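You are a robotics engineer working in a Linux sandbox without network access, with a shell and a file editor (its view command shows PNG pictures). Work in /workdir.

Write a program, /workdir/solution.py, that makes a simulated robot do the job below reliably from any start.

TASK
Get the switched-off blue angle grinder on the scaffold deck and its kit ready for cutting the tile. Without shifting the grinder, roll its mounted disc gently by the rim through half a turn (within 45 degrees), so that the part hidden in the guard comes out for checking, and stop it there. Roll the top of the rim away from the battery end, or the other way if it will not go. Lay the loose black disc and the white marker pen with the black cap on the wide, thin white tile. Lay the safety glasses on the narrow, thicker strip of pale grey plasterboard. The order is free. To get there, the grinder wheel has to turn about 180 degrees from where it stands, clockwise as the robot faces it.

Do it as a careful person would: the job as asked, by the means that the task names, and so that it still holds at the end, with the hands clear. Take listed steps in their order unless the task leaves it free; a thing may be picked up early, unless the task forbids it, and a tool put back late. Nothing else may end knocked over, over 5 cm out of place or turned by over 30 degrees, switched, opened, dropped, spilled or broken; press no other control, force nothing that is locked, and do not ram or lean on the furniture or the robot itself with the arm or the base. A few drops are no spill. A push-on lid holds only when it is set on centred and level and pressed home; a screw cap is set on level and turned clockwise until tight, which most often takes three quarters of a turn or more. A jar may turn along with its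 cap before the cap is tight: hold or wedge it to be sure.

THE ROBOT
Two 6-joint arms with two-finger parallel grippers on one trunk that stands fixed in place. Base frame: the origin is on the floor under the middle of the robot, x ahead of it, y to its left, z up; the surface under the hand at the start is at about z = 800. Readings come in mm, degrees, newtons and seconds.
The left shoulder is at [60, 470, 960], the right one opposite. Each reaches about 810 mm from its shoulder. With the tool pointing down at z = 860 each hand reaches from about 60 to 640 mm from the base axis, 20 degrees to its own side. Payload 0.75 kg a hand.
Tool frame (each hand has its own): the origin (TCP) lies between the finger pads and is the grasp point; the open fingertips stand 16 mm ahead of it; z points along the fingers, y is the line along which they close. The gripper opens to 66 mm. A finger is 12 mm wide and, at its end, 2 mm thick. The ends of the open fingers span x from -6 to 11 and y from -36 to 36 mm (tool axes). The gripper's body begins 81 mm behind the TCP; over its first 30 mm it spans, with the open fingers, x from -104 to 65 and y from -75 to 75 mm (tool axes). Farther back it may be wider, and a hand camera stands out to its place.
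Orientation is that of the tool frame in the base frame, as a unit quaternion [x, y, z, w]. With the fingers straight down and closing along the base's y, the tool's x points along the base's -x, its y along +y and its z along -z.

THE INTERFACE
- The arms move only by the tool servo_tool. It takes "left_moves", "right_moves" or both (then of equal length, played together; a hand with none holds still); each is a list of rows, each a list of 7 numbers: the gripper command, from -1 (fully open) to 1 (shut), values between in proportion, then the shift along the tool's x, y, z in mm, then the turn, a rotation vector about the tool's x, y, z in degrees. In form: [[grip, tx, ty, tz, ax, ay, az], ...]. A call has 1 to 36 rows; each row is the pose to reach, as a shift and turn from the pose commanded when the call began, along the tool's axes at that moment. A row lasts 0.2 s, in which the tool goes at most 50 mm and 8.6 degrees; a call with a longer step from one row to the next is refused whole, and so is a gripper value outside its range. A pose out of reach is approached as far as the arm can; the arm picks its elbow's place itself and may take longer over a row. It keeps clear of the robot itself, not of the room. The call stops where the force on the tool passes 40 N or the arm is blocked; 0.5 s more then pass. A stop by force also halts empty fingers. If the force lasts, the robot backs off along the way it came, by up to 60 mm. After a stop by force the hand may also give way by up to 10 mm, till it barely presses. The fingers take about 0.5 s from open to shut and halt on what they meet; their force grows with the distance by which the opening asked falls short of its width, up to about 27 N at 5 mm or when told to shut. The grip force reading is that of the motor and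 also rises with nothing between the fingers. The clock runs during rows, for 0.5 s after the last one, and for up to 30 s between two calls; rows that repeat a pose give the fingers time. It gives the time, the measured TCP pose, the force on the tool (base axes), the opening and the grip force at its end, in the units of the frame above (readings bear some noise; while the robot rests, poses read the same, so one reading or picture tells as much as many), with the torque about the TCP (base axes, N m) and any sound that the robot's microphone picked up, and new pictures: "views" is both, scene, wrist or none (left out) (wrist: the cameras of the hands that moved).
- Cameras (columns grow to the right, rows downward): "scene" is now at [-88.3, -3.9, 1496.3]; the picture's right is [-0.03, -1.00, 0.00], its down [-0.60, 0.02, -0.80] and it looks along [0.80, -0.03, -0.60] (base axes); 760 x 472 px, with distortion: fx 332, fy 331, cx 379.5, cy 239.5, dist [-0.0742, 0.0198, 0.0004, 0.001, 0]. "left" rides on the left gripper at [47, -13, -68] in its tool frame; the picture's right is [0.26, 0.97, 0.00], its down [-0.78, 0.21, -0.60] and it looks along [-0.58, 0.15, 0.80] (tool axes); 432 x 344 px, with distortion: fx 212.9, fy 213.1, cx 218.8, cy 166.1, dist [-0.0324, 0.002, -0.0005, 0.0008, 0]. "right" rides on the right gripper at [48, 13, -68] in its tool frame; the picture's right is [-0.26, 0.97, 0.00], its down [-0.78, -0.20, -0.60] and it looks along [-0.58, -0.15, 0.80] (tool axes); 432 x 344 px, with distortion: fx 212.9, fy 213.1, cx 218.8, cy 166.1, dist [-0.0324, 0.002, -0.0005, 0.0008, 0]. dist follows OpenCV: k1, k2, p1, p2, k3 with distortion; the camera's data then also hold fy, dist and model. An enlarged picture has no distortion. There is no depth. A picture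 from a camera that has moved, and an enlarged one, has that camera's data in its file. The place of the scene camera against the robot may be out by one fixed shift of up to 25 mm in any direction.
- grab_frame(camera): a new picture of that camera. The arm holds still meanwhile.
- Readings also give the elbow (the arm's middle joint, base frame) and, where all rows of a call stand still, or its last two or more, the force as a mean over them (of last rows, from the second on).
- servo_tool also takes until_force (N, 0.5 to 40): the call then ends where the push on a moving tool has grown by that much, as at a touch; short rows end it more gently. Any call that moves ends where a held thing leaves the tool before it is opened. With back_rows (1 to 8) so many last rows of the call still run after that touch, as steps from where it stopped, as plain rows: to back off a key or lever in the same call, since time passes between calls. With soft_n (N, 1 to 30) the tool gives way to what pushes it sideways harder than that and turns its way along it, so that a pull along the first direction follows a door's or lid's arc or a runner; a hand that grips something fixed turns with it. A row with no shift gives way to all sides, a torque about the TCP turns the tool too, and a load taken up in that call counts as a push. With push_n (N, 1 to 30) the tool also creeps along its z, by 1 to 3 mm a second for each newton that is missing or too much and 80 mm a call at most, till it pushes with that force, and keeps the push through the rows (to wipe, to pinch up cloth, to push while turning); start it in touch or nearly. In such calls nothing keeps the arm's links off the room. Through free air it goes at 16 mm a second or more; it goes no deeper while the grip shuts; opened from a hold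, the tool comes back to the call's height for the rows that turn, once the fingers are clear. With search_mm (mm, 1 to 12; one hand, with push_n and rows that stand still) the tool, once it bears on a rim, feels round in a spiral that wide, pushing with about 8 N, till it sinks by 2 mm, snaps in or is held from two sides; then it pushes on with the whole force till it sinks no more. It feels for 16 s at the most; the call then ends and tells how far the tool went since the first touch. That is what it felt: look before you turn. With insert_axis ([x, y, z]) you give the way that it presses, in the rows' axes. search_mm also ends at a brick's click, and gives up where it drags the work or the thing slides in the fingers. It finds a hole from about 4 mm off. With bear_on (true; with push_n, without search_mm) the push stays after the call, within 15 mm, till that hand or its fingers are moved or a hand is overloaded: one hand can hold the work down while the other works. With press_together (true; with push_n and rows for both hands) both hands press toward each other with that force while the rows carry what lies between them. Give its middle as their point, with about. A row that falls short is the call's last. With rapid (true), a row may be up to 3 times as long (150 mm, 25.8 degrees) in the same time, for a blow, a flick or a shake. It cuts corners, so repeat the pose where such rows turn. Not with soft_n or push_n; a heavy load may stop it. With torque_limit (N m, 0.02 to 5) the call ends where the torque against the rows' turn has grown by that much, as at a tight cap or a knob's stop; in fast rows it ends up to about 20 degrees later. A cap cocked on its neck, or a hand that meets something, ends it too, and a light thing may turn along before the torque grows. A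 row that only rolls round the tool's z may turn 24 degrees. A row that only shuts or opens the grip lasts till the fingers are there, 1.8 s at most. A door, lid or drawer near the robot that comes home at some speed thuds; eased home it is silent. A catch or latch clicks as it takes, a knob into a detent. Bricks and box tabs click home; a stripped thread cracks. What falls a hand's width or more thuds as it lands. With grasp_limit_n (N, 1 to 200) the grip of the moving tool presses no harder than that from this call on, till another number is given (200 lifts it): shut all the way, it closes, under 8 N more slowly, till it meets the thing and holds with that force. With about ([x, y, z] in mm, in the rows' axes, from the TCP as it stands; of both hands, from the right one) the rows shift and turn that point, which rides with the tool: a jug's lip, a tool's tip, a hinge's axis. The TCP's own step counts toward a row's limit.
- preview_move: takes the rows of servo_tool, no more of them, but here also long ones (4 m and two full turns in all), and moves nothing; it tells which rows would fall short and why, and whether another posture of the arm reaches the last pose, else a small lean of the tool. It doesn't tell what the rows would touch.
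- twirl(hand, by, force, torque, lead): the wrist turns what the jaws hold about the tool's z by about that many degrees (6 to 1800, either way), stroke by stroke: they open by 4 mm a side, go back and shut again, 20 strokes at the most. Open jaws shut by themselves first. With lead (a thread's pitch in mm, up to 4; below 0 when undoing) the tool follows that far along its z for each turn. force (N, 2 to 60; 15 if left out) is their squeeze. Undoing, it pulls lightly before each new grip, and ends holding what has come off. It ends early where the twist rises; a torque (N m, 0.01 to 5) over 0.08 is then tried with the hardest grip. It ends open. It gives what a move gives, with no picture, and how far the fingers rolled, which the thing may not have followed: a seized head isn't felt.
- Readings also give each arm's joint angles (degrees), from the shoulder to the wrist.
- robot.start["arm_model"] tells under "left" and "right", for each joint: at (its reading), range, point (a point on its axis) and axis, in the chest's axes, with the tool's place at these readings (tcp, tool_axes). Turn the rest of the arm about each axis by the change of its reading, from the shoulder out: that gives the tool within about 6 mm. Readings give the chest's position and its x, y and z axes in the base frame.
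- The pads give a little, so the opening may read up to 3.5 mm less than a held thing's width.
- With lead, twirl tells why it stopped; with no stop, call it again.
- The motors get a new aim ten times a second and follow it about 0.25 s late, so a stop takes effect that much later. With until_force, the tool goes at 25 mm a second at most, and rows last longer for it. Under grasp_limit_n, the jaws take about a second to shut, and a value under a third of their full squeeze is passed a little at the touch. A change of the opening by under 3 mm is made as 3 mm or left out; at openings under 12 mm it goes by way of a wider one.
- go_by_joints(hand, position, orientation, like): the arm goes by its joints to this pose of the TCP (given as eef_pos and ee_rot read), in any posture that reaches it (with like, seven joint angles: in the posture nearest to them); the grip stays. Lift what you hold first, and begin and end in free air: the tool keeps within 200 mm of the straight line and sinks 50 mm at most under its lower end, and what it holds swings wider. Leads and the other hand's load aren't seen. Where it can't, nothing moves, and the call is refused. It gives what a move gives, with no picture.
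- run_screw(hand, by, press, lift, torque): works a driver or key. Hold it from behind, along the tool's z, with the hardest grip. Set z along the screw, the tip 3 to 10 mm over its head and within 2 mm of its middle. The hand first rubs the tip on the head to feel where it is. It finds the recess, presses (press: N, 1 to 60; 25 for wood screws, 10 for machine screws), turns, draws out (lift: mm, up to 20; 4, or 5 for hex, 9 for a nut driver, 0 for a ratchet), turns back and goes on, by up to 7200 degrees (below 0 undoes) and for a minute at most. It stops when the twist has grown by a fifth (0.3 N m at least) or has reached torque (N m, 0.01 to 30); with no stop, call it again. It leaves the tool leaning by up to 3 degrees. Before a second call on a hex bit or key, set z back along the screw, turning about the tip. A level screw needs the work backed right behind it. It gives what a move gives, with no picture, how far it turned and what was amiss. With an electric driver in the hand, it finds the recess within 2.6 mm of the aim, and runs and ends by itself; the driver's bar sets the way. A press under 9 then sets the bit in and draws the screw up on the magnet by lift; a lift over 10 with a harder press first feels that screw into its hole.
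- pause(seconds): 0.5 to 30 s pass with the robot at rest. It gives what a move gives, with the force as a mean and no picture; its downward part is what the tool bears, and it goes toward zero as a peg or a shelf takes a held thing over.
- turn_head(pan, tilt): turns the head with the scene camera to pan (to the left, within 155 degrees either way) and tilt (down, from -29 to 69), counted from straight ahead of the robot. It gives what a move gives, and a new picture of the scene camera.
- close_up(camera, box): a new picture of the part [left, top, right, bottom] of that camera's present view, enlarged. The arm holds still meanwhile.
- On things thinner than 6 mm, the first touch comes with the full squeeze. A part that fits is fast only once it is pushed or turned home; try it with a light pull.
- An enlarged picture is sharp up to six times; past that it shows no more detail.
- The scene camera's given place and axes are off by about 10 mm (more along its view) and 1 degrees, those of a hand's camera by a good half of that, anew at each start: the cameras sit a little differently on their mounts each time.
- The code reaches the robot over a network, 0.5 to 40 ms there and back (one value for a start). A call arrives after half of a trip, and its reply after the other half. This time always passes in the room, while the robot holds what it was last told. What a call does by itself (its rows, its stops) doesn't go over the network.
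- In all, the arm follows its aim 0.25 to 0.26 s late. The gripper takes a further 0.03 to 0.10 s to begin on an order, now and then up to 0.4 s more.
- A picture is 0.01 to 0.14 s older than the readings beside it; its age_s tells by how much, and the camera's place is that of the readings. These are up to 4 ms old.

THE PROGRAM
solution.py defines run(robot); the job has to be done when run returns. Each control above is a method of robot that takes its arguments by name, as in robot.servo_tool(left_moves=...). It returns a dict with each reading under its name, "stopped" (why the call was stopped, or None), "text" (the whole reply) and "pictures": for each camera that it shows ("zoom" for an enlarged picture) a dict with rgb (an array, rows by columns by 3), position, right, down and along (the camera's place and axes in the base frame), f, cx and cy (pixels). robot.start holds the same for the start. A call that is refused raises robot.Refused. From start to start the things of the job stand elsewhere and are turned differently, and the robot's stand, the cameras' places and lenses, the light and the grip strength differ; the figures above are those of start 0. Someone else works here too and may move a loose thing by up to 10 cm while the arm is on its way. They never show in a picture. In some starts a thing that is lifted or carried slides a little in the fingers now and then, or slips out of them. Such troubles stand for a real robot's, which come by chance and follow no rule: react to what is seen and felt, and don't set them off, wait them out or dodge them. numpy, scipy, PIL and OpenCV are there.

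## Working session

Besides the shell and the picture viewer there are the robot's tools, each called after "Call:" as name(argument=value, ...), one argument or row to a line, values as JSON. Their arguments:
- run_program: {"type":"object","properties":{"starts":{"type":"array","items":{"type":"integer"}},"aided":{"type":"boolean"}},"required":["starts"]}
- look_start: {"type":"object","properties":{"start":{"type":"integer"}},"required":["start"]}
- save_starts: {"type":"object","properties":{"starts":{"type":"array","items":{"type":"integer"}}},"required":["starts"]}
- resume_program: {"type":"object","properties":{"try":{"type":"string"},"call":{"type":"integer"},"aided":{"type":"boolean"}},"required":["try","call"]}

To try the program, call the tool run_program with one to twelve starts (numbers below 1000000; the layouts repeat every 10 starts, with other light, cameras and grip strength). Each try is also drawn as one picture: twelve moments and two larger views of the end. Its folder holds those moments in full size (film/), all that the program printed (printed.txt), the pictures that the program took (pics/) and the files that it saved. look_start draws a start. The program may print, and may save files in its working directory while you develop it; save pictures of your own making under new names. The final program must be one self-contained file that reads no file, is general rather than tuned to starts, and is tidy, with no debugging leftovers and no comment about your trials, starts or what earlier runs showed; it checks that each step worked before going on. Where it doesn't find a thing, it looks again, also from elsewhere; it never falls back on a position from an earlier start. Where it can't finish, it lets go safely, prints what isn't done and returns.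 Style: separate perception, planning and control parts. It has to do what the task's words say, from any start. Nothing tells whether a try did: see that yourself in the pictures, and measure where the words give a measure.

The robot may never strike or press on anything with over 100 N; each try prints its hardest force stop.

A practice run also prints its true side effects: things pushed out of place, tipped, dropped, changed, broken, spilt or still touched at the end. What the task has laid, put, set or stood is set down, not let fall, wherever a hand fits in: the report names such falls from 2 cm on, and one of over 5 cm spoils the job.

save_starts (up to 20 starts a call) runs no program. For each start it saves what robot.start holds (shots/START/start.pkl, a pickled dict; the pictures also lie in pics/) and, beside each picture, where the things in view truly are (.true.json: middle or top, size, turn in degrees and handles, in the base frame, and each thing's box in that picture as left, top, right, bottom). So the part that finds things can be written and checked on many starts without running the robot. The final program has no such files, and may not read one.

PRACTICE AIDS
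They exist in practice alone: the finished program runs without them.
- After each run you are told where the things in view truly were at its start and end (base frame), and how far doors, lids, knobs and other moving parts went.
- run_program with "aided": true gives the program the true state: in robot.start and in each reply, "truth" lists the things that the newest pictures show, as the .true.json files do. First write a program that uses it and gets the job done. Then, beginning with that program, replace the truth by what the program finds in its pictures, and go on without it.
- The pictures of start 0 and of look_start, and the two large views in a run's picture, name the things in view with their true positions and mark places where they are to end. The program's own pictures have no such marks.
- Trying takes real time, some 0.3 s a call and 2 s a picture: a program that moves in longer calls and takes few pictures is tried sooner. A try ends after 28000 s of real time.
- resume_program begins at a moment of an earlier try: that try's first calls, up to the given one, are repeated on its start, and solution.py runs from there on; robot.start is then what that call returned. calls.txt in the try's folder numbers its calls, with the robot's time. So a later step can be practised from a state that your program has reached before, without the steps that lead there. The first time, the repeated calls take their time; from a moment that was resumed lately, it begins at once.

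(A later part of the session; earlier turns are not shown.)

```bash
cd /workdir && ls -la . src && wc -l src/*.py && cat build.sh && cat src/a_base.py src/b_camera.py src/c_fit.py
```

```text
.:
total 228
drwxr-xr-x  9 agent agent  4096 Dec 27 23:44 .
drwxr-xr-x 22 root  root   4096 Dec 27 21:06 ..
drwxr-xr-x  2 agent agent  4096 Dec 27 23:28 __pycache__
-rwxr-xr-x  1 agent agent    54 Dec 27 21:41 build.sh
-rw-r--r--  1 agent agent 68119 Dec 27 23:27 core.py
-rw-r--r--  1 agent agent  4910 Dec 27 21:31 dev.py
-rw-r--r--  1 agent agent   695 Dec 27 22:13 dev_tail.py
-rw-r--r--  1 agent agent  3022 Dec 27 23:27 harness.py
-rw-r--r--  1 agent agent  1873 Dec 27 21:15 lib0.py
-rw-r--r--  1 agent agent   722 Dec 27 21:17 mont.py
-rw-r--r--  1 agent agent  1205 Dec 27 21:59 objv.py
-rw-r--r--  1 agent agent   512 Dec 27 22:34 ov.py
drwxr-xr-x  2 agent agent  4096 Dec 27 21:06 pics
drwxr-xr-x 23 agent agent  4096 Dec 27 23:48 runs
drwxr-xr-x 22 agent agent  4096 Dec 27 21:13 shots
-rwxr-xr-x  1 agent agent    98 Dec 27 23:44 showlog.sh
-rw-r--r--  1 agent agent   939 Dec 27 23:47 solution.py
drwxr-xr-x  2 agent agent  4096 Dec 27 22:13 src
drwxr-xr-x  3 agent agent  4096 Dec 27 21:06 start0
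-rw-r--r--  1 agent agent  1517 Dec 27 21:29 t1.py
-rw-r--r--  1 agent agent   977 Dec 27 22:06 t10.py
-rw-r--r--  1 agent agent   750 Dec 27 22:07 t11.py
-rw-r--r--  1 agent agent   583 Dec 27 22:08 t12.py
-rw-r--r--  1 agent agent  1058 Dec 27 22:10 t13.py
-rw-r--r--  1 agent agent   471 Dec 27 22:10 t14.py
-rw-r--r--  1 agent agent   610 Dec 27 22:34 t15.py
-rw-r--r--  1 agent agent   789 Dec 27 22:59 t16.py
-rw-r--r--  1 agent agent   707 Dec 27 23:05 t17.py
-rw-r--r--  1 agent agent  1117 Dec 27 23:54 t18.py
-rw-r--r--  1 agent agent   626 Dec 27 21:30 t2.py
-rw-r--r--  1 agent agent  1608 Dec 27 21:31 t3.py
-rw-r--r--  1 agent agent  2087 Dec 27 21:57 t4.py
-rw-r--r--  1 agent agent  1407 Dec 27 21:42 t5.py
-rw-r--r--  1 agent agent  1140 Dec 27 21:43 t6.py
-rw-r--r--  1 agent agent  1767 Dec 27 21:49 t7.py
-rw-r--r--  1 agent agent  1124 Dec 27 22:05 t8.py
-rw-r--r--  1 agent agent  1799 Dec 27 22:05 t9.py
-rw-r--r--  1 agent agent   759 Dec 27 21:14 tab.py
drwxr-xr-x  2 agent agent  4096 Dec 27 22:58 tmp
-rw-r--r--  1 agent agent  1498 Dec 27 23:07 tp.py

src:
total 104
drwxr-xr-x 2 agent agent  4096 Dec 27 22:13 .
drwxr-xr-x 9 agent agent  4096 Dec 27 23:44 ..
-rw-r--r-- 1 agent agent  5403 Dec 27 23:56 a_base.py
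-rw-r--r-- 1 agent agent  6084 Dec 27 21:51 b_camera.py
-rw-r--r-- 1 agent agent  5903 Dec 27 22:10 c_fit.py
-rw-r--r-- 1 agent agent 12953 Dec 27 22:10 d_calib.py
-rw-r--r-- 1 agent agent  4296 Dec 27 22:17 e_shapes.py
-rw-r--r-- 1 agent agent  5241 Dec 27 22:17 f_find.py
-rw-r--r-- 1 agent agent 14257 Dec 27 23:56 g_plan.py
-rw-r--r-- 1 agent agent  8983 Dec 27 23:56 h_control.py
-rw-r--r-- 1 agent agent  8783 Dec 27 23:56 i_job.py
  157 src/a_base.py
  124 src/b_camera.py
  130 src/c_fit.py
  251 src/d_calib.py
   84 src/e_shapes.py
   95 src/f_find.py
  322 src/g_plan.py
  193 src/h_control.py
  203 src/i_job.py
 1559 total
#!/bin/bash
cd /workdir; cat src/[a-y]_*.py > core.py
"""Get an angle grinder and its kit ready for cutting a tile.

The program has four parts: geometry, perception, planning and control.
Lengths are in mm, angles in degrees, and places in the robot's base frame.
"""
import copy
import itertools
from dataclasses import dataclass, field, replace

import cv2
import numpy as np
from scipy import ndimage
from scipy.optimize import least_squares
from scipy.spatial import cKDTree
from scipy.spatial.transform import Rotation

# =============================================================================
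# Geometry
# =============================================================================

DECK_Z = 800.0
UP = np.array([0.0, 0.0, 1.0])
TOOL_DOWN = np.diag([-1.0, 1.0, -1.0])
HANDS = ("left", "right")


def unit(vectors):
    vectors = np.asarray(vectors, float)
    return vectors / np.maximum(np.linalg.norm(vectors, axis=-1, keepdims=True), 1e-12)


def heading(angle):
    """The level unit vector(s) that point at this angle from the base's x."""
    angle = np.radians(angle)
    return np.stack([np.cos(angle), np.sin(angle), np.zeros_like(angle)], -1)


def bearing(vector):
    return float(np.degrees(np.arctan2(vector[1], vector[0])))


def wrap(angle, period=360.0):
    return (angle + period / 2) % period - period / 2


def turn(vector):
    """The rotation matrix of a rotation vector."""
    return cv2.Rodrigues(np.radians(np.asarray(vector, float)))[0]


def turn_of(matrix):
    """The rotation vector of a rotation matrix."""
    return Rotation.from_matrix(matrix).as_rotvec(degrees=True)


def at_height(point, z):
    return np.array([point[0], point[1], z], float)


def level_distance(a, b):
    return float(np.hypot(a[0] - b[0], a[1] - b[1]))


def nearest_rotation(matrix):
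    u, _, vt = np.linalg.svd(np.asarray(matrix, float))
    return u @ vt


@dataclass
class Pose:
    """A place and a set of axes (the columns of `axes`)."""
    place: np.ndarray
    axes: np.ndarray

    @staticmethod
    def level(place, yaw=0.0):
        return Pose(np.array(place, float), turn(UP * yaw))

    @property
    def yaw(self):
        return bearing(self.axes[:, 0])

    def apply(self, points):
        return np.asarray(points, float) @ self.axes.T + self.place

    def local(self, points):
        return (np.asarray(points, float) - self.place) @ self.axes

    def inverse(self):
        return Pose(-self.axes.T @ self.place, self.axes.T)

    def shifted(self, shift):
        return Pose(self.place + shift, self.axes)

    def turned(self, vector, about=None):
        about = self.place if about is None else about
        rotation = turn(vector)
        return Pose(about + rotation @ (self.place - about), rotation @ self.axes)

    def __matmul__(self, other):
        return Pose(self.apply(other.place), self.axes @ other.axes)


class ArmModel:
    """Kinematics of one arm, from the model that the robot hands over."""
    JOINTS = (0, 1, 3, 4, 5, 6)

    def __init__(self, start, hand):
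        model = start["arm_model"][hand]
        chest = Pose(np.array(start["chest position"], float), np.array(start["chest axes"], float).T)
        self.zero = self.pick(model["at"])
        self.limits = self.pick(model["range"])
        self.points = chest.apply(self.pick(model["point"]))
        self.axes = unit(self.pick(model["axis"])) @ chest.axes.T
        self.tool = chest @ Pose(np.array(model["tcp"], float), nearest_rotation(model["tool_axes"]).T)
        self.shoulder, elbow, wrist = self.points[[1, 2, 4]]
        self.span = np.linalg.norm(elbow - self.shoulder) + np.linalg.norm(wrist - elbow)
        self.hand_length = np.linalg.norm(self.tool.place - wrist)

    def pick(self, per_joint):
        return np.array([per_joint[i] for i in self.JOINTS], float)

    def forward(self, angles):
        """The tool's pose, and a point on and the axis of each joint."""
        link = Pose(np.zeros(3), np.eye(3))
        points, axes = [], []
        for point, axis, change in zip(self.points, self.axes, angles - self.zero):
            points.append(link.apply(point))
            axes.append(link.axes @ axis)
            rotation = turn(axis * change)
            link = link @ Pose(point - rotation @ point, rotation)
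        return link @ self.tool, np.array(points), np.array(axes)

    def wrist(self, pose):
        return pose.place - self.hand_length * pose.axes[:, 2]

    def slack(self, pose):
        """How far the arm is from being stretched at this pose of the tool."""
        return self.span - np.linalg.norm(self.wrist(pose) - self.shoulder)

    def inverse(self, pose, angles):
        """The joint angles near `angles` that reach a pose, or None."""
        for _ in range(20):
            now, points, axes = self.forward(angles)
            error = np.r_[pose.place - now.place, 3.0 * turn_of(pose.axes @ now.axes.T)]
            if np.linalg.norm(error) < 0.5:
                return angles
            jacobian = np.r_[np.radians(np.cross(axes, now.place - points).T), 3.0 * axes.T]
            step = np.linalg.solve(jacobian.T @ jacobian + 1e-3 * np.eye(6), jacobian.T @ error)
            angles = angles + step * min(1.0, 25.0 / np.abs(step).max())
        return None

    def margin(self, angles):
        """How far the nearest joint is from the end of its range."""
        return min((angles - self.limits[:, 0]).min(), (self.limits[:, 1] - angles).min())


# =============================================================================
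# Perception: cameras and their calibration
# =============================================================================

class View:
    """A picture together with the camera that took it."""

    def __init__(self, picture, camera):
        self.camera = camera
        self.rgb = np.asarray(picture["rgb"])
        axes = nearest_rotation([picture["right"], picture["down"], picture["along"]]).T
        self.pose = Pose(np.array(picture["position"], float), axes)
        self.focal = np.array([picture["f"], picture.get("fy", picture["f"])], float)
        self.centre = np.array([picture["cx"], picture["cy"]], float)
        self.lens = np.array(picture.get("dist", np.zeros(5)), float)
        self.size = np.array(self.rgb.shape[1::-1])
        self.screens = []

    def seen_from(self, pose, screens=()):
        """The same picture with another camera pose; `screens` are convex things in the way."""
        view = copy.copy(self)
        view.pose, view.screens = pose, list(screens)
        return view

    def clear(self, screens=(), margin=0.0):
        """A mask of the pixels that nothing known hides."""
        mask = np.ones(self.rgb.shape[:2], np.uint8)
        for corners in [*self.screens, *screens]:
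            hull = np.round(cv2.convexHull(self.project(corners).astype(np.float32))).astype(np.int32)
            cv2.fillConvexPoly(mask, hull, 0)
            cv2.polylines(mask, [hull], True, 0, 1 + 2 * int(margin))
        mask[[0, 1, -2, -1]] = mask[:, [0, 1, -2, -1]] = 0
        return mask

    def _distort(self, xy):
        k1, k2, p1, p2 = self.lens[:4]
        x, y = xy[..., 0], xy[..., 1]
        r2 = x * x + y * y
        gain = 1 + k1 * r2 + k2 * r2 * r2
        return np.stack([x * gain + 2 * p1 * x * y + p2 * (r2 + 2 * x * x),
                         y * gain + 2 * p2 * x * y + p1 * (r2 + 2 * y * y)], -1)

    def project(self, points):
        local = self.pose.local(points)
        xy = np.clip(local[..., :2] / np.maximum(local[..., 2:], 1e-3), -2.0, 2.0)
        return self._distort(xy) * self.focal + self.centre

    def slopes(self, pixels):
        """Pixels as tangents of their angle from the camera's axis."""
        bent = (np.asarray(pixels, float) - self.centre) / self.focal
        xy = bent
        for _ in range(8):
            xy = xy + bent - self._distort(xy)
        return xy

    def on_plane(self, pixels, z):
        xy = self.slopes(pixels)
        rays = np.concatenate([xy, np.ones_like(xy[..., :1])], -1) @ self.pose.axes.T
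        return self.pose.place + rays * (z - self.pose.place[2]) / rays[..., 2:]

    def footprint(self):
        """Middle and half size of the part of the deck that the picture shows well."""
        if self.camera == "scene":
            corners = self.on_plane(self.size * np.array([[0, 0], [1, 0], [0, 1], [1, 1]]), DECK_Z)[:, :2]
            return (corners.max(0) + corners.min(0)) / 2, np.minimum(np.ptp(corners, axis=0) / 2, 400.0)
        height = self.pose.place[2] - DECK_Z
        return (self.pose.place + 0.4 * height * self.pose.axes[:, 2])[:2], min(1.3 * height, 330.0)

    def pixels_per_mm(self, point):
        return self.focal[0] / np.linalg.norm(point - self.pose.place)


class Plan:
    """A picture redrawn as seen from straight above, true to scale at one height."""

    def __init__(self, view, centre, half, step, z):
        self.step, self.z = step, z
        self.corner = np.asarray(centre[:2], float) - half
        counts = np.round(2 * np.broadcast_to(half, 2) / step).astype(int) + 1
        cells = np.stack(np.meshgrid(*map(np.arange, counts), indexing="ij"), -1)
        pixels = view.project(self.places(cells)).astype(np.float32)
        blur = 0.4 * step * view.pixels_per_mm(at_height(centre, z))
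        source = cv2.GaussianBlur(view.rgb, (0, 0), blur) if blur > 0.6 else view.rgb
        self.rgb = cv2.remap(source, pixels, None, cv2.INTER_LINEAR,
                             borderMode=cv2.BORDER_REPLICATE).astype(np.float32)
        self.valid = cv2.remap(view.clear(margin=3), pixels, None, cv2.INTER_NEAREST) > 0
        self.shade = np.log(self.rgb.mean(-1) + 10.0)

    def places(self, cells):
        xy = self.corner + np.asarray(cells, float) * self.step
        return np.concatenate([xy, np.full_like(xy[..., :1], self.z)], -1)

    def cells(self, points):
        return (np.asarray(points, float)[..., :2] - self.corner) / self.step

    def pattern(self):
        """Brightness and warmth of colour, each against its surroundings."""
        warmth = 2.0 * np.log((self.rgb[..., 0] + 10.0) / (self.rgb[..., 2] + 10.0))
        weight = self.valid.astype(np.float32)
        near = [cv2.GaussianBlur(layer * weight, (0, 0), 40.0 / self.step) for layer in (1, self.shade, warmth)]
        layers = [layer - mean / (near[0] + 1e-6) for layer, mean in zip((self.shade, warmth), near[1:])]
        return np.clip(np.dstack(layers), -0.5, 0.5) * weight[..., None]

    def edge_field(self, blur=0.9, faint=0.012):
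        """Cosine and sine of twice each edge's direction, fading where there is no edge."""
        gx, gy = np.gradient(cv2.GaussianBlur(self.shade, (0, 0), blur))
        weight = self.valid / (gx * gx + gy * gy + faint ** 2)
        return ((gx * gx - gy * gy) * weight).astype(np.float32), (2 * gx * gy * weight).astype(np.float32)

    def ring_score(self, edges, radius, width):
        """How well a circle of this radius fits the edges around each cell (1 at best)."""
        reach = int((radius + 3 * width) / self.step)
        x, y = np.mgrid[-reach:reach + 1, -reach:reach + 1] * self.step
        ring = np.exp(-0.5 * ((np.hypot(x, y) - radius) / width) ** 2)
        ring /= ring.sum()
        angle = 2 * np.arctan2(y, x)
        return (correlate(edges[0], ring * np.cos(angle)) + correlate(edges[1], ring * np.sin(angle)))


def correlate(image, kernel):
    return cv2.filter2D(image.astype(np.float32), -1, kernel.astype(np.float32),
                        borderType=cv2.BORDER_CONSTANT)


# =============================================================================
# Perception: fitting a shape to the edges in pictures
# =============================================================================

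DARK, BRIGHT, EITHER, WIRE = "dark", "bright", "either", "wire"


@dataclass
class Part:
    """A convex piece given by its corners, or a wire or open border given by its bends.

    `look` tells how it stands out from what lies around it; a piece without a
    look is not fitted, and only hides edges of the others.
    """
    points: np.ndarray
    look: str = None
    border: bool = False
    width: float = 0.0


def box_corners(xs, ys, zs):
    return np.array([[x, y, z] for x in xs for y in ys for z in zs], float)


def prism_corners(radius, ends, axis, sides=32):
    """The corners of a many-sided prism whose ends lie along one of the three axes."""
    ring = radius * heading(np.arange(sides) * 360.0 / sides)
    return np.roll(np.concatenate([ring + UP * end for end in ends]), axis + 1, axis=1)


def rim(part, pose, view, spacing):
    """Points along a part's outline in a view, and the way it runs there (both in its own frame)."""
    corners = part.points
    if not part.border and part.look != WIRE:
        local = view.pose.local(pose.apply(corners))
        slopes = local[:, :2] / np.maximum(local[:, 2:], 1.0)
        hull = cv2.convexHull(slopes.astype(np.float32), returnPoints=False)
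        corners = corners[np.r_[hull[:, 0], hull[0]]]
    steps = np.diff(corners, axis=0)
    lengths = np.r_[0.0, np.cumsum(np.linalg.norm(steps, axis=1))]
    marks = np.arange(spacing / 2, lengths[-1], spacing)
    side = np.searchsorted(lengths, marks) - 1
    ahead = unit(steps[side])
    return corners[side] + ahead * (marks - lengths[side])[:, None], ahead


def outline(part, pose, view, spacing):
    """Points along a part's outline in a view (own frame), with the picture's normals there."""
    points, ahead = rim(part, pose, view, spacing)
    along = unit(view.project(pose.apply(points + ahead)) - view.project(pose.apply(points)))
    return points, along[:, ::-1] * [1, -1]


def shades_along(view, pixels, normals, offsets):
    """The log brightness on lines across an outline."""
    if not hasattr(view, "shade"):
        view.shade = np.log(cv2.GaussianBlur(view.rgb.astype(np.float32).mean(-1), (0, 0), 0.6) + 10.0)
    lines = pixels[:, None] + offsets[:, None] * normals[:, None]
    beside = normals[:, None, ::-1] * [1, -1]
    return np.mean([cv2.remap(view.shade, (lines + k * beside).astype(np.float32), None, cv2.INTER_LINEAR,
                              borderMode=cv2.BORDER_REPLICATE) for k in (-1, 0, 1)], 0)


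def trace(view, part, pixels, normals, scale, reach):
    """How far along its normal each outline point's edge lies (px), and how strong it is."""
    offsets = np.linspace(-1, 1, 2 * int(3 * reach) + 3) * reach
    if part.look == WIRE:
        half = 0.5 * part.width * scale
        sides = [shades_along(view, pixels, normals, offsets + k * (half + 1.5)) for k in (-1, 1)]
        core = np.mean([shades_along(view, pixels, normals, offsets + k * half) for k in (-0.7, 0, 0.7)], 0)
        strength = 0.5 * (np.minimum(*sides) + np.mean(sides, 0)) - core
    else:
        step = (shades_along(view, pixels, normals, offsets + 1.0)
                - shades_along(view, pixels, normals, offsets - 1.0))
        strength = {DARK: step, BRIGHT: -step, EITHER: np.abs(step)}[part.look]
    best = np.argmax(strength * (1 - 0.4 * (offsets / reach) ** 2), 1)
    return offsets[best], strength[np.arange(len(best)), best]


@dataclass
class Fit:
    """A fitted pose, and the share of the visible outline that the pictures bear out."""
    pose: Pose
    support: float
    count: int


def find_edges(parts, pose, view, reach, spacing):
    """For each visible outline point: its place on the shape, its edge pixel, normal and weight."""
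    scale = view.pixels_per_mm(pose.place)
    clear = view.clear([pose.apply(p.points) for p in parts if p.look is None], 2.0 * scale)
    found = []
    for part in (p for p in parts if p.look):
        points, normals = outline(part, pose, view, spacing)
        pixels = view.project(pose.apply(points))
        keep = ndimage.map_coordinates(clear, pixels.T[::-1], order=0) > 0
        if keep.any():
            offsets, strength = trace(view, part, pixels[keep], normals[keep], scale, max(reach * scale, 2.0))
            least = {DARK: 0.12, WIRE: 0.3}.get(part.look, 0.025)
            found.append(np.c_[points[keep], pixels[keep] + offsets[:, None] * normals[keep], normals[keep],
                               (strength > least) / scale])
    return np.concatenate(found) if found else np.zeros((0, 8))


def fit_shape(parts, guess, views, freedom, reaches=(6.0, 3.0, 1.5), spacing=4.0):
    """Move a shape from a guess till its outline lies on the edges in these views.

    `freedom` is how far each of three turns and three shifts may plausibly go.
    """
    def moved(change):
        change = change * freedom
        return guess.turned(change[:3]).shifted(change[3:])

    def misses(change):
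        pose = moved(change)
        return np.concatenate([((view.project(pose.apply(e[:, :3])) - e[:, 3:5]) * e[:, 5:7]).sum(1) * e[:, 7]
                               for view, e in zip(views, edges)])

    change = np.zeros(6)
    for reach in reaches:
        edges = [find_edges(parts, moved(change), view, reach, spacing) for view in views]
        seen = np.concatenate(edges)[:, 7] > 0
        if seen.sum() < 8:
            return Fit(guess, 0.0, 0)
        tolerance = max(0.2 * reach, 0.4)
        change = least_squares(lambda c: np.r_[np.arcsinh(misses(c) / tolerance), 0.7 * c], change,
                               loss="soft_l1", max_nfev=12).x
    return Fit(moved(change), float(np.mean(seen & (np.abs(misses(change)) < 1.2))), len(seen))
```

```bash
cd /workdir && cat src/d_calib.py src/e_shapes.py src/f_find.py
```

```text
# =============================================================================
# Perception: where the hands and the cameras truly are
# =============================================================================

HOLE_Z = DECK_Z + 3.1
OPEN_WIDTH = 66.0
FINGER_END = np.array([4.0, 0.0, 16.0])
FINGER_OUTLINE = np.array([[-12.1, 3.1, -14.4], [-1.2, 0.1, 15.9], [9.0, 0.2, 16.2], [14.2, 12.7, -10.4]])
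FINGER_HULL = np.array([[10, 0, 17], [-2, 0, 17], [20, 24, -30], [24, 0, -30],
                        [-27, 0, -52], [-22, 36, -52], [10, 40, -45]], float)


def both_fingers(points, width):
    """Points of the finger on the tool's +y side, and their mirror image, at this opening."""
    first = points + [0.0, width / 2, 0.0]
    return [first, (first * [1, -1, 1])[::-1]]


def find_holes(view):
    """The pixels of the round holes in the deck, which serve as landmarks."""
    plan = Plan(view, *view.footprint(), 0.65, HOLE_Z)
    edges = plan.edge_field()
    score = np.max([plan.ring_score(edges, radius, 0.55) for radius in (5.6, 6.2, 6.9, 7.7, 8.5)], 0)
    inside = ndimage.minimum_filter(plan.valid, 27, mode="constant")
    peaks = np.argwhere((score == ndimage.maximum_filter(score, 41)) & (score > 0.66) & inside)
    cells = []
    for i, j in peaks:
        cuts = (score[i - 1:i + 2, j], score[i, j - 1:j + 2])
        cells.append(np.add((i, j), [0.5 * (a - c) / (a - 2 * b + c - 1e-9) for a, b, c in cuts]))
    return view.project(plan.places(np.reshape(cells, (-1, 2))))


def lay_over(places, known, first_shift):
    """The slight warp that lays these places on known ones, grown from a first shift."""
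    tree = cKDTree(known)
    middle = places.mean(0)
    terms = np.c_[places - middle, np.ones(len(places))]
    stiff = np.diag([60.0, 60.0, 0.01]) ** 2
    warp = np.array([[0.0, 0.0], [0.0, 0.0], first_shift])
    for reach in (12.0, 12.0, 8.0, 6.0):
        gaps, nearest = tree.query(places + terms @ warp)
        rows = terms[gaps < reach]
        warp = np.linalg.solve(rows.T @ rows + stiff, rows.T @ (known[nearest] - places)[gaps < reach])
    return lambda xy: xy + (xy - middle) @ warp[:2] + warp[2]


def likeness(view, warp, references):
    """How much a view, laid on the deck by this warp, looks like other views (up to 1)."""
    plan = Plan(view, *view.footprint(), 3.0, DECK_Z)
    places = warp(plan.places(np.argwhere(plan.valid))[:, :2])
    own, other = [], []
    for reference in references:
        cells = reference.cells(places).T
        shown = ndimage.map_coordinates(reference.valid, cells, order=0)
        own.append(plan.pattern()[plan.valid][shown])
        other.append(reference.pattern()[tuple(np.round(cells[:, shown]).astype(int))])
    own, other = np.concatenate(own).ravel(), np.concatenate(other).ravel()
    return own @ other / (np.linalg.norm(own) * np.linalg.norm(other) + 1e-9)


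@dataclass
class Sighting:
    """The holes that one picture shows."""
    view: View
    effects: tuple
    slopes: np.ndarray
    holes: np.ndarray
    jitter: np.ndarray = field(default_factory=lambda: np.zeros(6))


class Calibration:
    """Learns where the hands and the cameras truly are, from the holes in the deck.

    The unknowns are each camera's seat on its mount, each joint's offset and
    give under gravity, and the places of the holes. They are fitted together to
    all pictures so far, so every further picture sharpens them.
    """
    HAND_SEAT = np.r_[[0.6] * 3, [8.0] * 3]
    SCENE_SEAT = np.r_[[1.5] * 3, [20.0] * 3]
    JOINTS = np.r_[1.0, 1.0, 1.0, 1.5, 1.5, 2.5, [0.5] * 4, [0.25] * 2]
    JITTER = np.r_[[0.06] * 3, [0.2] * 3]

    def __init__(self, models, mounts):
        self.models, self.mounts = models, mounts
        arm = np.r_[self.HAND_SEAT, self.JOINTS]
        self.spread = np.r_[self.SCENE_SEAT, arm, arm]
        numbers = np.split(np.arange(len(self.spread)), [6, 6 + len(arm)])
        self.slots = dict(zip(("scene", *HANDS), numbers))
        self.values = np.zeros(len(self.spread))
        self.holes = np.zeros((0, 3))
        self.sightings = []
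        self.finger_ends = {}

    def joint_effects(self, hand, angles):
        """The tool's read place, and how each unknown of the joints turns and shifts it."""
        model = self.models[hand]
        tool, points, axes = model.forward(angles)
        moves = np.r_[axes.T, np.radians(np.cross(axes, tool.place - points).T)]
        weight_at = tool.place - 0.6 * model.hand_length * tool.axes[:, 2]
        levers = (np.cross(weight_at - points, -UP) * axes).sum(1)
        give = moves[:, 1:5] * levers[1:5] / [400.0, 300.0, 80.0, 80.0]
        play = moves[:, 3:5] * np.tanh(levers[3:5] / 12.0)
        return tool.place, np.c_[moves, give, play]

    def true_tool(self, hand, read, angles):
        """Where the tool truly is, given its read pose and the joint angles."""
        error = self.joint_effects(hand, angles)[1] @ self.values[self.slots[hand]][6:]
        camera = read.turned(error[:3]).shifted(error[3:]) @ self.mounts[hand] @ self.seat(hand)
        return camera @ self.lookout(hand).inverse()

    def lookout(self, hand):
        """The pose of a hand's camera in the frame of its fingers."""
        camera = self.mounts[hand] @ self.seat(hand)
        if hand in self.finger_ends:
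            return camera.shifted(FINGER_END - camera.apply(self.finger_ends[hand]))
        return camera

    def seat(self, camera):
        values = self.values[self.slots[camera]]
        return Pose(values[3:6], turn(values[:3]))

    def corrected(self, view, angles=None, width=OPEN_WIDTH):
        """A view with its camera where it truly was."""
        effects = None if angles is None else self.joint_effects(view.camera, angles)
        return self._placed(view, self._camera(view, effects)[0], width)

    def learn(self, view, angles=None, width=OPEN_WIDTH, references=()):
        """Take in a picture's holes, and return the view with its camera where it truly was.

        The holes form a regular pattern, so a camera's first picture needs
        `references`, plans of the deck that tell which hole is which.
        """
        seen = self.corrected(view, angles, width)
        pixels = find_holes(seen)
        if len(pixels) < 3:
            return seen
        effects = None if angles is None else self.joint_effects(view.camera, angles)
        numbers = self._match(seen, seen.on_plane(pixels, HOLE_Z)[:, :2], references)
        sighting = Sighting(view, effects, view.slopes(pixels), numbers)
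        self.sightings.append(sighting)
        self._adjust()
        return self._placed(view, self._camera(view, effects, sighting.jitter)[0], width)

    def learn_fingers(self, hand, views):
        """Pin a hand camera's seat to the open fingers, which stand still in all its pictures."""
        mount = self.mounts[hand] @ self.seat(hand)
        view = views[0].seen_from(mount)
        view.rgb = np.median([v.rgb for v in views], 0).astype(np.uint8)
        parts = [Part(points - FINGER_END, DARK, border=True) for points in both_fingers(FINGER_OUTLINE, OPEN_WIDTH)]
        fit = fit_shape(parts, Pose.level(FINGER_END), [view], np.r_[[0.2] * 3, [6.0] * 3],
                        (8.0, 5.0, 3.0, 1.5, 1.0), spacing=1.5)
        if fit.support > 0.8:
            self.finger_ends[hand] = mount.local(fit.pose.place)
            self._adjust()
        return fit

    def _placed(self, view, pose, width):
        if view.camera == "scene":
            return view.seen_from(pose)
        tool = pose @ self.lookout(view.camera).inverse()
        return view.seen_from(pose, [tool.apply(hull) for hull in both_fingers(FINGER_HULL, width)])

    def _camera(self, view, effects, jitter=np.zeros(6)):
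        """The true pose of a view's camera, and its derivative by the unknowns."""
        read = view.pose
        pose = read @ self.seat(view.camera)
        slope = np.kron(np.eye(2), read.axes)
        if effects is not None:
            pivot, moves = effects
            error = moves @ self.values[self.slots[view.camera]][6:]
            pose = pose.turned(error[:3], pivot).shifted(error[3:])
            swing = np.radians(np.cross(moves[:3].T, read.place - pivot).T)
            slope = np.c_[slope, np.r_[moves[:3], moves[3:] + swing]]
        return pose.turned(jitter[:3]).shifted(jitter[3:]), slope

    def _match(self, view, places, references):
        """The number of the known hole at each of these places; the rest become new holes."""
        numbers = np.full(len(places), -1)
        known = self.holes[:, :2]
        if len(known):
            tree = cKDTree(known)
            if references:
                central = places[np.argsort(np.linalg.norm(places - places.mean(0), axis=1))[:2]]
                shifts = [known[n] - p for p in central for n in tree.query_ball_point(p, 80.0)]
            else:
                gaps, nearest = tree.query(places)
                shifts = list((known[nearest] - places)[gaps < 22.0][:8])
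            warps = [lay_over(places, known, shift) for shift in [np.zeros(2), *shifts]]
            merit = np.array([(tree.query(warp(places))[0] < 4.0).mean() for warp in warps])
            if references:
                merit = 0.3 * merit + [likeness(view, warp, references) for warp in warps]
                self.debug = sorted({(round(m, 2), *np.round((w(places) - places).mean(0) / 5) * 5) for m, w in zip(merit, warps)})[::-1]
            places = warps[np.argmax(merit)](places)
            gaps, nearest = tree.query(places)
            numbers = np.where(gaps < 14.0, nearest, -1)
        new = numbers < 0
        numbers[new] = len(self.holes) + np.arange(new.sum())
        self.holes = np.r_[self.holes, np.c_[places[new], np.full(new.sum(), HOLE_Z)]]
        return numbers

    def _adjust(self):
        """Robust Gauss-Newton steps on all the unknowns."""
        first_jitter = len(self.values)
        first_hole = first_jitter + 6 * len(self.sightings)
        for round_number, tolerance in enumerate((10.0, 10.0, 4.0, 2.0, 2.0)):
            rise = (self.holes - HOLE_Z) * UP
            state = np.r_[self.values, np.ravel([s.jitter for s in self.sightings]), rise.ravel()]
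            firm = np.r_[self.spread, np.tile(self.JITTER, len(self.sightings)),
                         np.hypot([1e3, 1e3, 0.7], 1.5 * rise).ravel()] ** -2.0
            normal, pull = np.diag(firm), -firm * state
            for number, sighting in enumerate(self.sightings):
                miss, by_camera, by_hole, slope = self._hole_misses(sighting)
                fresh = round_number == 0 and sighting is self.sightings[-1]
                weight = np.repeat(1 / (1 + (miss ** 2).sum(1) / (300.0 if fresh else tolerance) ** 2), 2)
                rows = np.c_[by_camera @ slope, by_camera, by_hole]
                columns = np.r_[self.slots[sighting.view.camera], first_jitter + 6 * number + np.arange(6),
                                (first_hole + 3 * sighting.holes[:, None] + np.arange(3)).ravel()]
                np.add.at(normal, np.ix_(columns, columns), (rows.T * weight) @ rows)
                np.add.at(pull, columns, (rows.T * weight) @ miss.ravel())
            for hand in self.finger_ends:
                miss, rows = self._finger_miss(hand)
                columns = self.slots[hand][:6]
                normal[np.ix_(columns, columns)] += rows.T @ rows
                pull[columns] += rows.T @ miss
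            step = np.linalg.solve(normal, pull)
            self.values += step[:first_jitter]
            for sighting, change in zip(self.sightings, step[first_jitter:first_hole].reshape(-1, 6)):
                sighting.jitter += change
            self.holes += step[first_hole:].reshape(-1, 3)

    def _finger_miss(self, hand):
        """How far the fingers' end is seen from where the seat puts it, with the derivative."""
        noise = 1.5
        seen = self.finger_ends[hand]
        miss = self.mounts[hand].local(FINGER_END) - self.seat(hand).apply(seen)
        return miss / noise, np.c_[np.radians(np.cross(np.eye(3), seen).T), np.eye(3)] / noise

    def _hole_misses(self, sighting):
        """A picture's misses in units of their noise, with derivatives by camera and holes."""
        pose, slope = self._camera(sighting.view, sighting.effects, sighting.jitter)
        rays = self.holes[sighting.holes] - pose.place
        local = rays @ pose.axes
        depth, slopes = local[:, 2:], local[:, :2] / local[:, 2:]
        noise = np.hypot(0.25 / sighting.view.focal[0], 0.3 / depth)
        by_place = (pose.axes.T[:2] - slopes[:, :, None] * pose.axes[:, 2]) / (depth * noise)[:, :, None]
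        by_turn = np.radians(np.cross(by_place, rays[:, None]))
        by_camera = np.concatenate([by_turn, -by_place], -1).reshape(-1, 6)
        by_hole = np.einsum("ij,iab->iajb", np.eye(len(rays)), by_place).reshape(len(by_camera), -1)
        return (sighting.slopes - slopes) / noise, by_camera, by_hole, slope


# =============================================================================
# Perception: the things of the job, each in a frame that stands under it
# =============================================================================

BLACK, BLUE, PLAIN = "black", "blue", "plain"

DISC_RADIUS, DISC_THICKNESS, BORE_RADIUS = 57.5, 6.0, 11.0
PEN_RADIUS, PEN_HALF_LENGTH = 9.0, 65.0
TILE_HALF, TILE_THICKNESS = np.array([85.0, 100.0]), 7.0
STRIP_HALF, STRIP_THICKNESS = np.array([135.0, 37.5]), 12.5
WHEEL_RADIUS, WHEEL_THICKNESS = 46.0, 4.0
WHEEL_CENTRE = np.array([0.0, 0.0, 51.0])

# The glasses look along their x; the frame runs from one temple's end to the other's.
GLASSES_FRAME = np.array([[-29.7, -40.7, 1.0], [-13.9, 63.2, 3.0], [-8.3, 68.2, 3.6], [2.0, 68.7, 9.1],
                          [16.7, 39.7, 22.9], [21.0, 0.0, 24.1], [17.6, -39.7, 22.4], [5.8, -64.2, 11.6],
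                          [1.0, -67.0, 10.4], [-12.8, -66.0, 5.9], [-18.4, -63.4, 4.0], [-40.4, 39.2, 3.4]])
LENS_FEET = np.array([[35.5, -62.0, 0.0], [44.0, -6.0, 0.0], [44.0, 6.0, 0.0], [35.5, 62.0, 0.0]])


@dataclass(eq=False)
class Shape:
    """What a thing looks like and what room it takes.

    `parts` give its edges, `patches` points of a telling colour, and `blocks`
    the boxes (lowest and highest corner) that it fills. After `period` degrees
    of turn it looks the same again.
    """
    name: str
    parts: list
    patches: dict
    blocks: np.ndarray
    period: float = 360.0

    @property
    def top(self):
        return max(high[2] for _, high in self.blocks)

    @property
    def corners(self):
        return np.concatenate([part.points for part in self.parts])


def rounded_box(xs, ys, zs, bevel):
    sides = (xs, ys, zs)
    return np.concatenate([box_corners(*[side if i == k else np.add(side, (bevel, -bevel))
                                         for i, side in enumerate(sides)]) for k in range(3)])


def slab(name, half, thickness, look, edged_heights):
    inner = [np.arange(10.0 - h, h - 9.0, 15.0) for h in half]
    return Shape(name, [Part(box_corners(*np.outer(half, (-1, 1)), edged_heights), look)],
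                 {PLAIN: box_corners(*inner, [thickness])}, [(np.r_[-half, 0.0], np.r_[half, thickness])], 180.0)


TILE = slab("tile", TILE_HALF, TILE_THICKNESS, EITHER, [TILE_THICKNESS])
STRIP = slab("plasterboard strip", STRIP_HALF, STRIP_THICKNESS, BRIGHT, [0.0, STRIP_THICKNESS])
DISC = Shape("loose disc", [Part(prism_corners(DISC_RADIUS, (0.0, DISC_THICKNESS), 2, 48), DARK)],
             {BLACK: prism_corners(48.0, [DISC_THICKNESS], 2, 16)},
             [((-x, -y, 0.0), (x, y, DISC_THICKNESS)) for x, y in ((57, 22), (43, 43), (22, 57))], period=1.0)
PEN = Shape("marker pen",
            [Part(prism_corners(8.5, (-PEN_HALF_LENGTH, 21.0), 0, 16) + UP * PEN_RADIUS, BRIGHT),
             Part(prism_corners(9.2, (21.0, PEN_HALF_LENGTH), 0, 16) + UP * PEN_RADIUS, DARK)],
            {BLACK: box_corners((30, 43, 56), (-3, 3), [12])},
            [((-PEN_HALF_LENGTH, -PEN_RADIUS, 0.0), (PEN_HALF_LENGTH, PEN_RADIUS, 2 * PEN_RADIUS))])
GLASSES = Shape("safety glasses", [Part(GLASSES_FRAME, WIRE, width=4.5)],
                {BLACK: np.linspace(GLASSES_FRAME[:-1], GLASSES_FRAME[1:], 3, endpoint=False).reshape(-1, 3)},
                [((-43.0, -71.0, 0.0), (46.0, 71.0, 27.0))])

# The grinder's x is the wheel's axis, pointing away from the gear head; its -y runs to the battery.
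GRINDER = Shape("grinder",
                [Part(prism_corners(WHEEL_RADIUS, (-WHEEL_THICKNESS / 2, WHEEL_THICKNESS / 2), 0) + WHEEL_CENTRE, DARK),
                 Part(rounded_box((-12, 12), (-62, 13), (0, 73), 4)),
                 Part(rounded_box((-66, -14), (-24, 25), (0, 72), 5)),
                 Part(rounded_box((-70, -13), (-200, -25), (0, 72), 10))],
                {BLUE: box_corners((-55, -42, -29), (-35, -90, -110, -150, -170), [66]),
                 BLACK: np.array([[0, 35, 45], [0, 38, 55], [-8, -50, 65], [-8, -25, 65], [-8, 0, 65]], float)},
                [((-3, -40, 0), (3, 46, 97)), ((-13, -62, 0), (13, 14, 74)), ((-72, -210, 0), (-12, 28, 73)),
                 ((-56, -145, 0), (-28, -110, 83)), ((-96, -312, 0), (14, -200, 73))])

BASES = {DISC: TILE, PEN: TILE, GLASSES: STRIP}
THINGS = (TILE, STRIP, GRINDER, DISC, PEN, GLASSES)


# =============================================================================
# Perception: finding the things
# =============================================================================

class Chart:
    """The edges and colours that pictures from one camera place show on the deck."""
    STEP = 2.0
    DIRECTIONS = 16
    BLOCK = 130
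    BORDER = 110

    def __init__(self, views, centre, half):
        self.views = views
        self.layers = {}
        for view in views:
            self.plan = Plan(view, centre, half, self.STEP, DECK_Z)
            if self.plan.valid.any():
                for key, layer in self._layers(self.plan).items():
                    layer = np.pad(layer * self.plan.valid, self.BORDER).astype(np.float32)
                    self.layers[key] = np.maximum(layer, self.layers.get(key, 0.0))

    def _layers(self, plan):
        slope = np.dstack(np.gradient(cv2.GaussianBlur(plan.shade, (0, 0), 0.6)))
        size = np.linalg.norm(slope, axis=-1)
        strength, normals = size / np.hypot(size, 0.025), unit(slope)
        tone = plan.shade - np.median(plan.shade[plan.valid])
        blueness = np.log((plan.rgb[..., 2] + 10.0) / (plan.rgb[..., 0] + 10.0))
        layers = {k: strength * np.clip(normals @ heading(360.0 * k / self.DIRECTIONS)[:2], 0, 1) ** 6
                  for k in range(self.DIRECTIONS)}
        layers[BLACK] = np.clip((-tone - 0.2) / 0.35, 0, 1)
        layers = {key: cv2.GaussianBlur(cv2.dilate(layer.astype(np.float32), np.ones((3, 3))), (0, 0), 0.7)
                  for key, layer in layers.items()}
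        for k in range(self.DIRECTIONS):
            layers[EITHER, k] = np.maximum(layers[k], layers[(k + self.DIRECTIONS // 2) % self.DIRECTIONS])
        layers[BLUE] = np.clip((blueness - np.median(blueness[plan.valid]) - 0.15) / 0.3, 0, 1)
        layers[PLAIN] = np.exp(-(cv2.GaussianBlur(size, (0, 0), 2.0) / 0.015) ** 2) * (tone > -0.15)
        return layers

    def _flatten(self, points, z=DECK_Z):
        """Where the camera's rays through these points meet a level plane."""
        eye = self.views[0].pose.place
        return eye + (points - eye) * (z - eye[2]) / (points[..., 2:] - eye[2])

    def lifted(self, place, z):
        """The shift that takes a place along the camera's ray to another height."""
        return self._flatten(place, z) - place

    def _template(self, shape, pose):
        """The layer, the cell offset and the weight of each probe for a shape at this pose."""
        view = self.views[0]
        probes = []
        for part in (p for p in shape.parts if p.look):
            points, ahead = rim(part, pose, view, 9.0)
            places = self._flatten(pose.apply(points))
            outward = unit(np.cross(self._flatten(pose.apply(points + ahead)) - places, UP))
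            if part.look == WIRE:
                outward = np.r_[outward, -outward]
                places = np.r_[places, places] + outward * part.width / 2
            else:
                outward *= np.sign(((places - places.mean(0)) * outward).sum(1))[:, None]
            for place, normal in zip(places, outward * (-1 if part.look == BRIGHT else 1)):
                k = round(bearing(normal) * self.DIRECTIONS / 360.0) % self.DIRECTIONS
                probes.append(((EITHER, k) if part.look == EITHER else k, place, 1.0))
        edge_count = len(probes)
        for key, points in shape.patches.items():
            probes += [(key, place, 0.7 * edge_count / len(points)) for place in self._flatten(pose.apply(points))]
        keys, places, weights = zip(*probes)
        offsets = np.round((np.array(places) - self._flatten(self._middle(shape, pose)))[:, :2] / self.STEP)
        offsets = np.clip(offsets.astype(int), -self.BORDER, self.BORDER) + self.BORDER
        return zip(keys, offsets, np.array(weights, np.float32) / sum(weights))

    @staticmethod
    def _middle(shape, pose):
        return pose.place + UP * shape.top / 2

    def guesses(self, shape, count=3):
        """The likeliest poses of a shape on the deck, best first, each with a score up to 1."""
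        size = np.array(self.plan.valid.shape)
        best, yaws = np.zeros(size), np.zeros(size)
        for i in range(0, size[0], self.BLOCK):
            for j in range(0, size[1], self.BLOCK):
                block = np.s_[i:i + self.BLOCK, j:j + self.BLOCK]
                rows, columns = best[block].shape
                middle = self.plan.places([i + rows / 2, j + columns / 2])
                for yaw in np.arange(0.0, shape.period, 4.0):
                    score = np.zeros((rows, columns), np.float32)
                    for key, (a, b), weight in self._template(shape, Pose.level(middle, yaw)):
                        score += weight * self.layers[key][i + a:i + a + rows, j + b:j + b + columns]
                    yaws[block][score > best[block]] = yaw
                    best[block] = np.maximum(best[block], score)
        peaks = sorted(map(tuple, np.argwhere(best == ndimage.maximum_filter(best, 15))), key=lambda c: -best[c])
        return [(best[cell], Pose.level(at_height(self._flatten(self.plan.places(cell), DECK_Z + shape.top / 2), DECK_Z),
                                        yaws[cell])) for cell in peaks[:count]]
```

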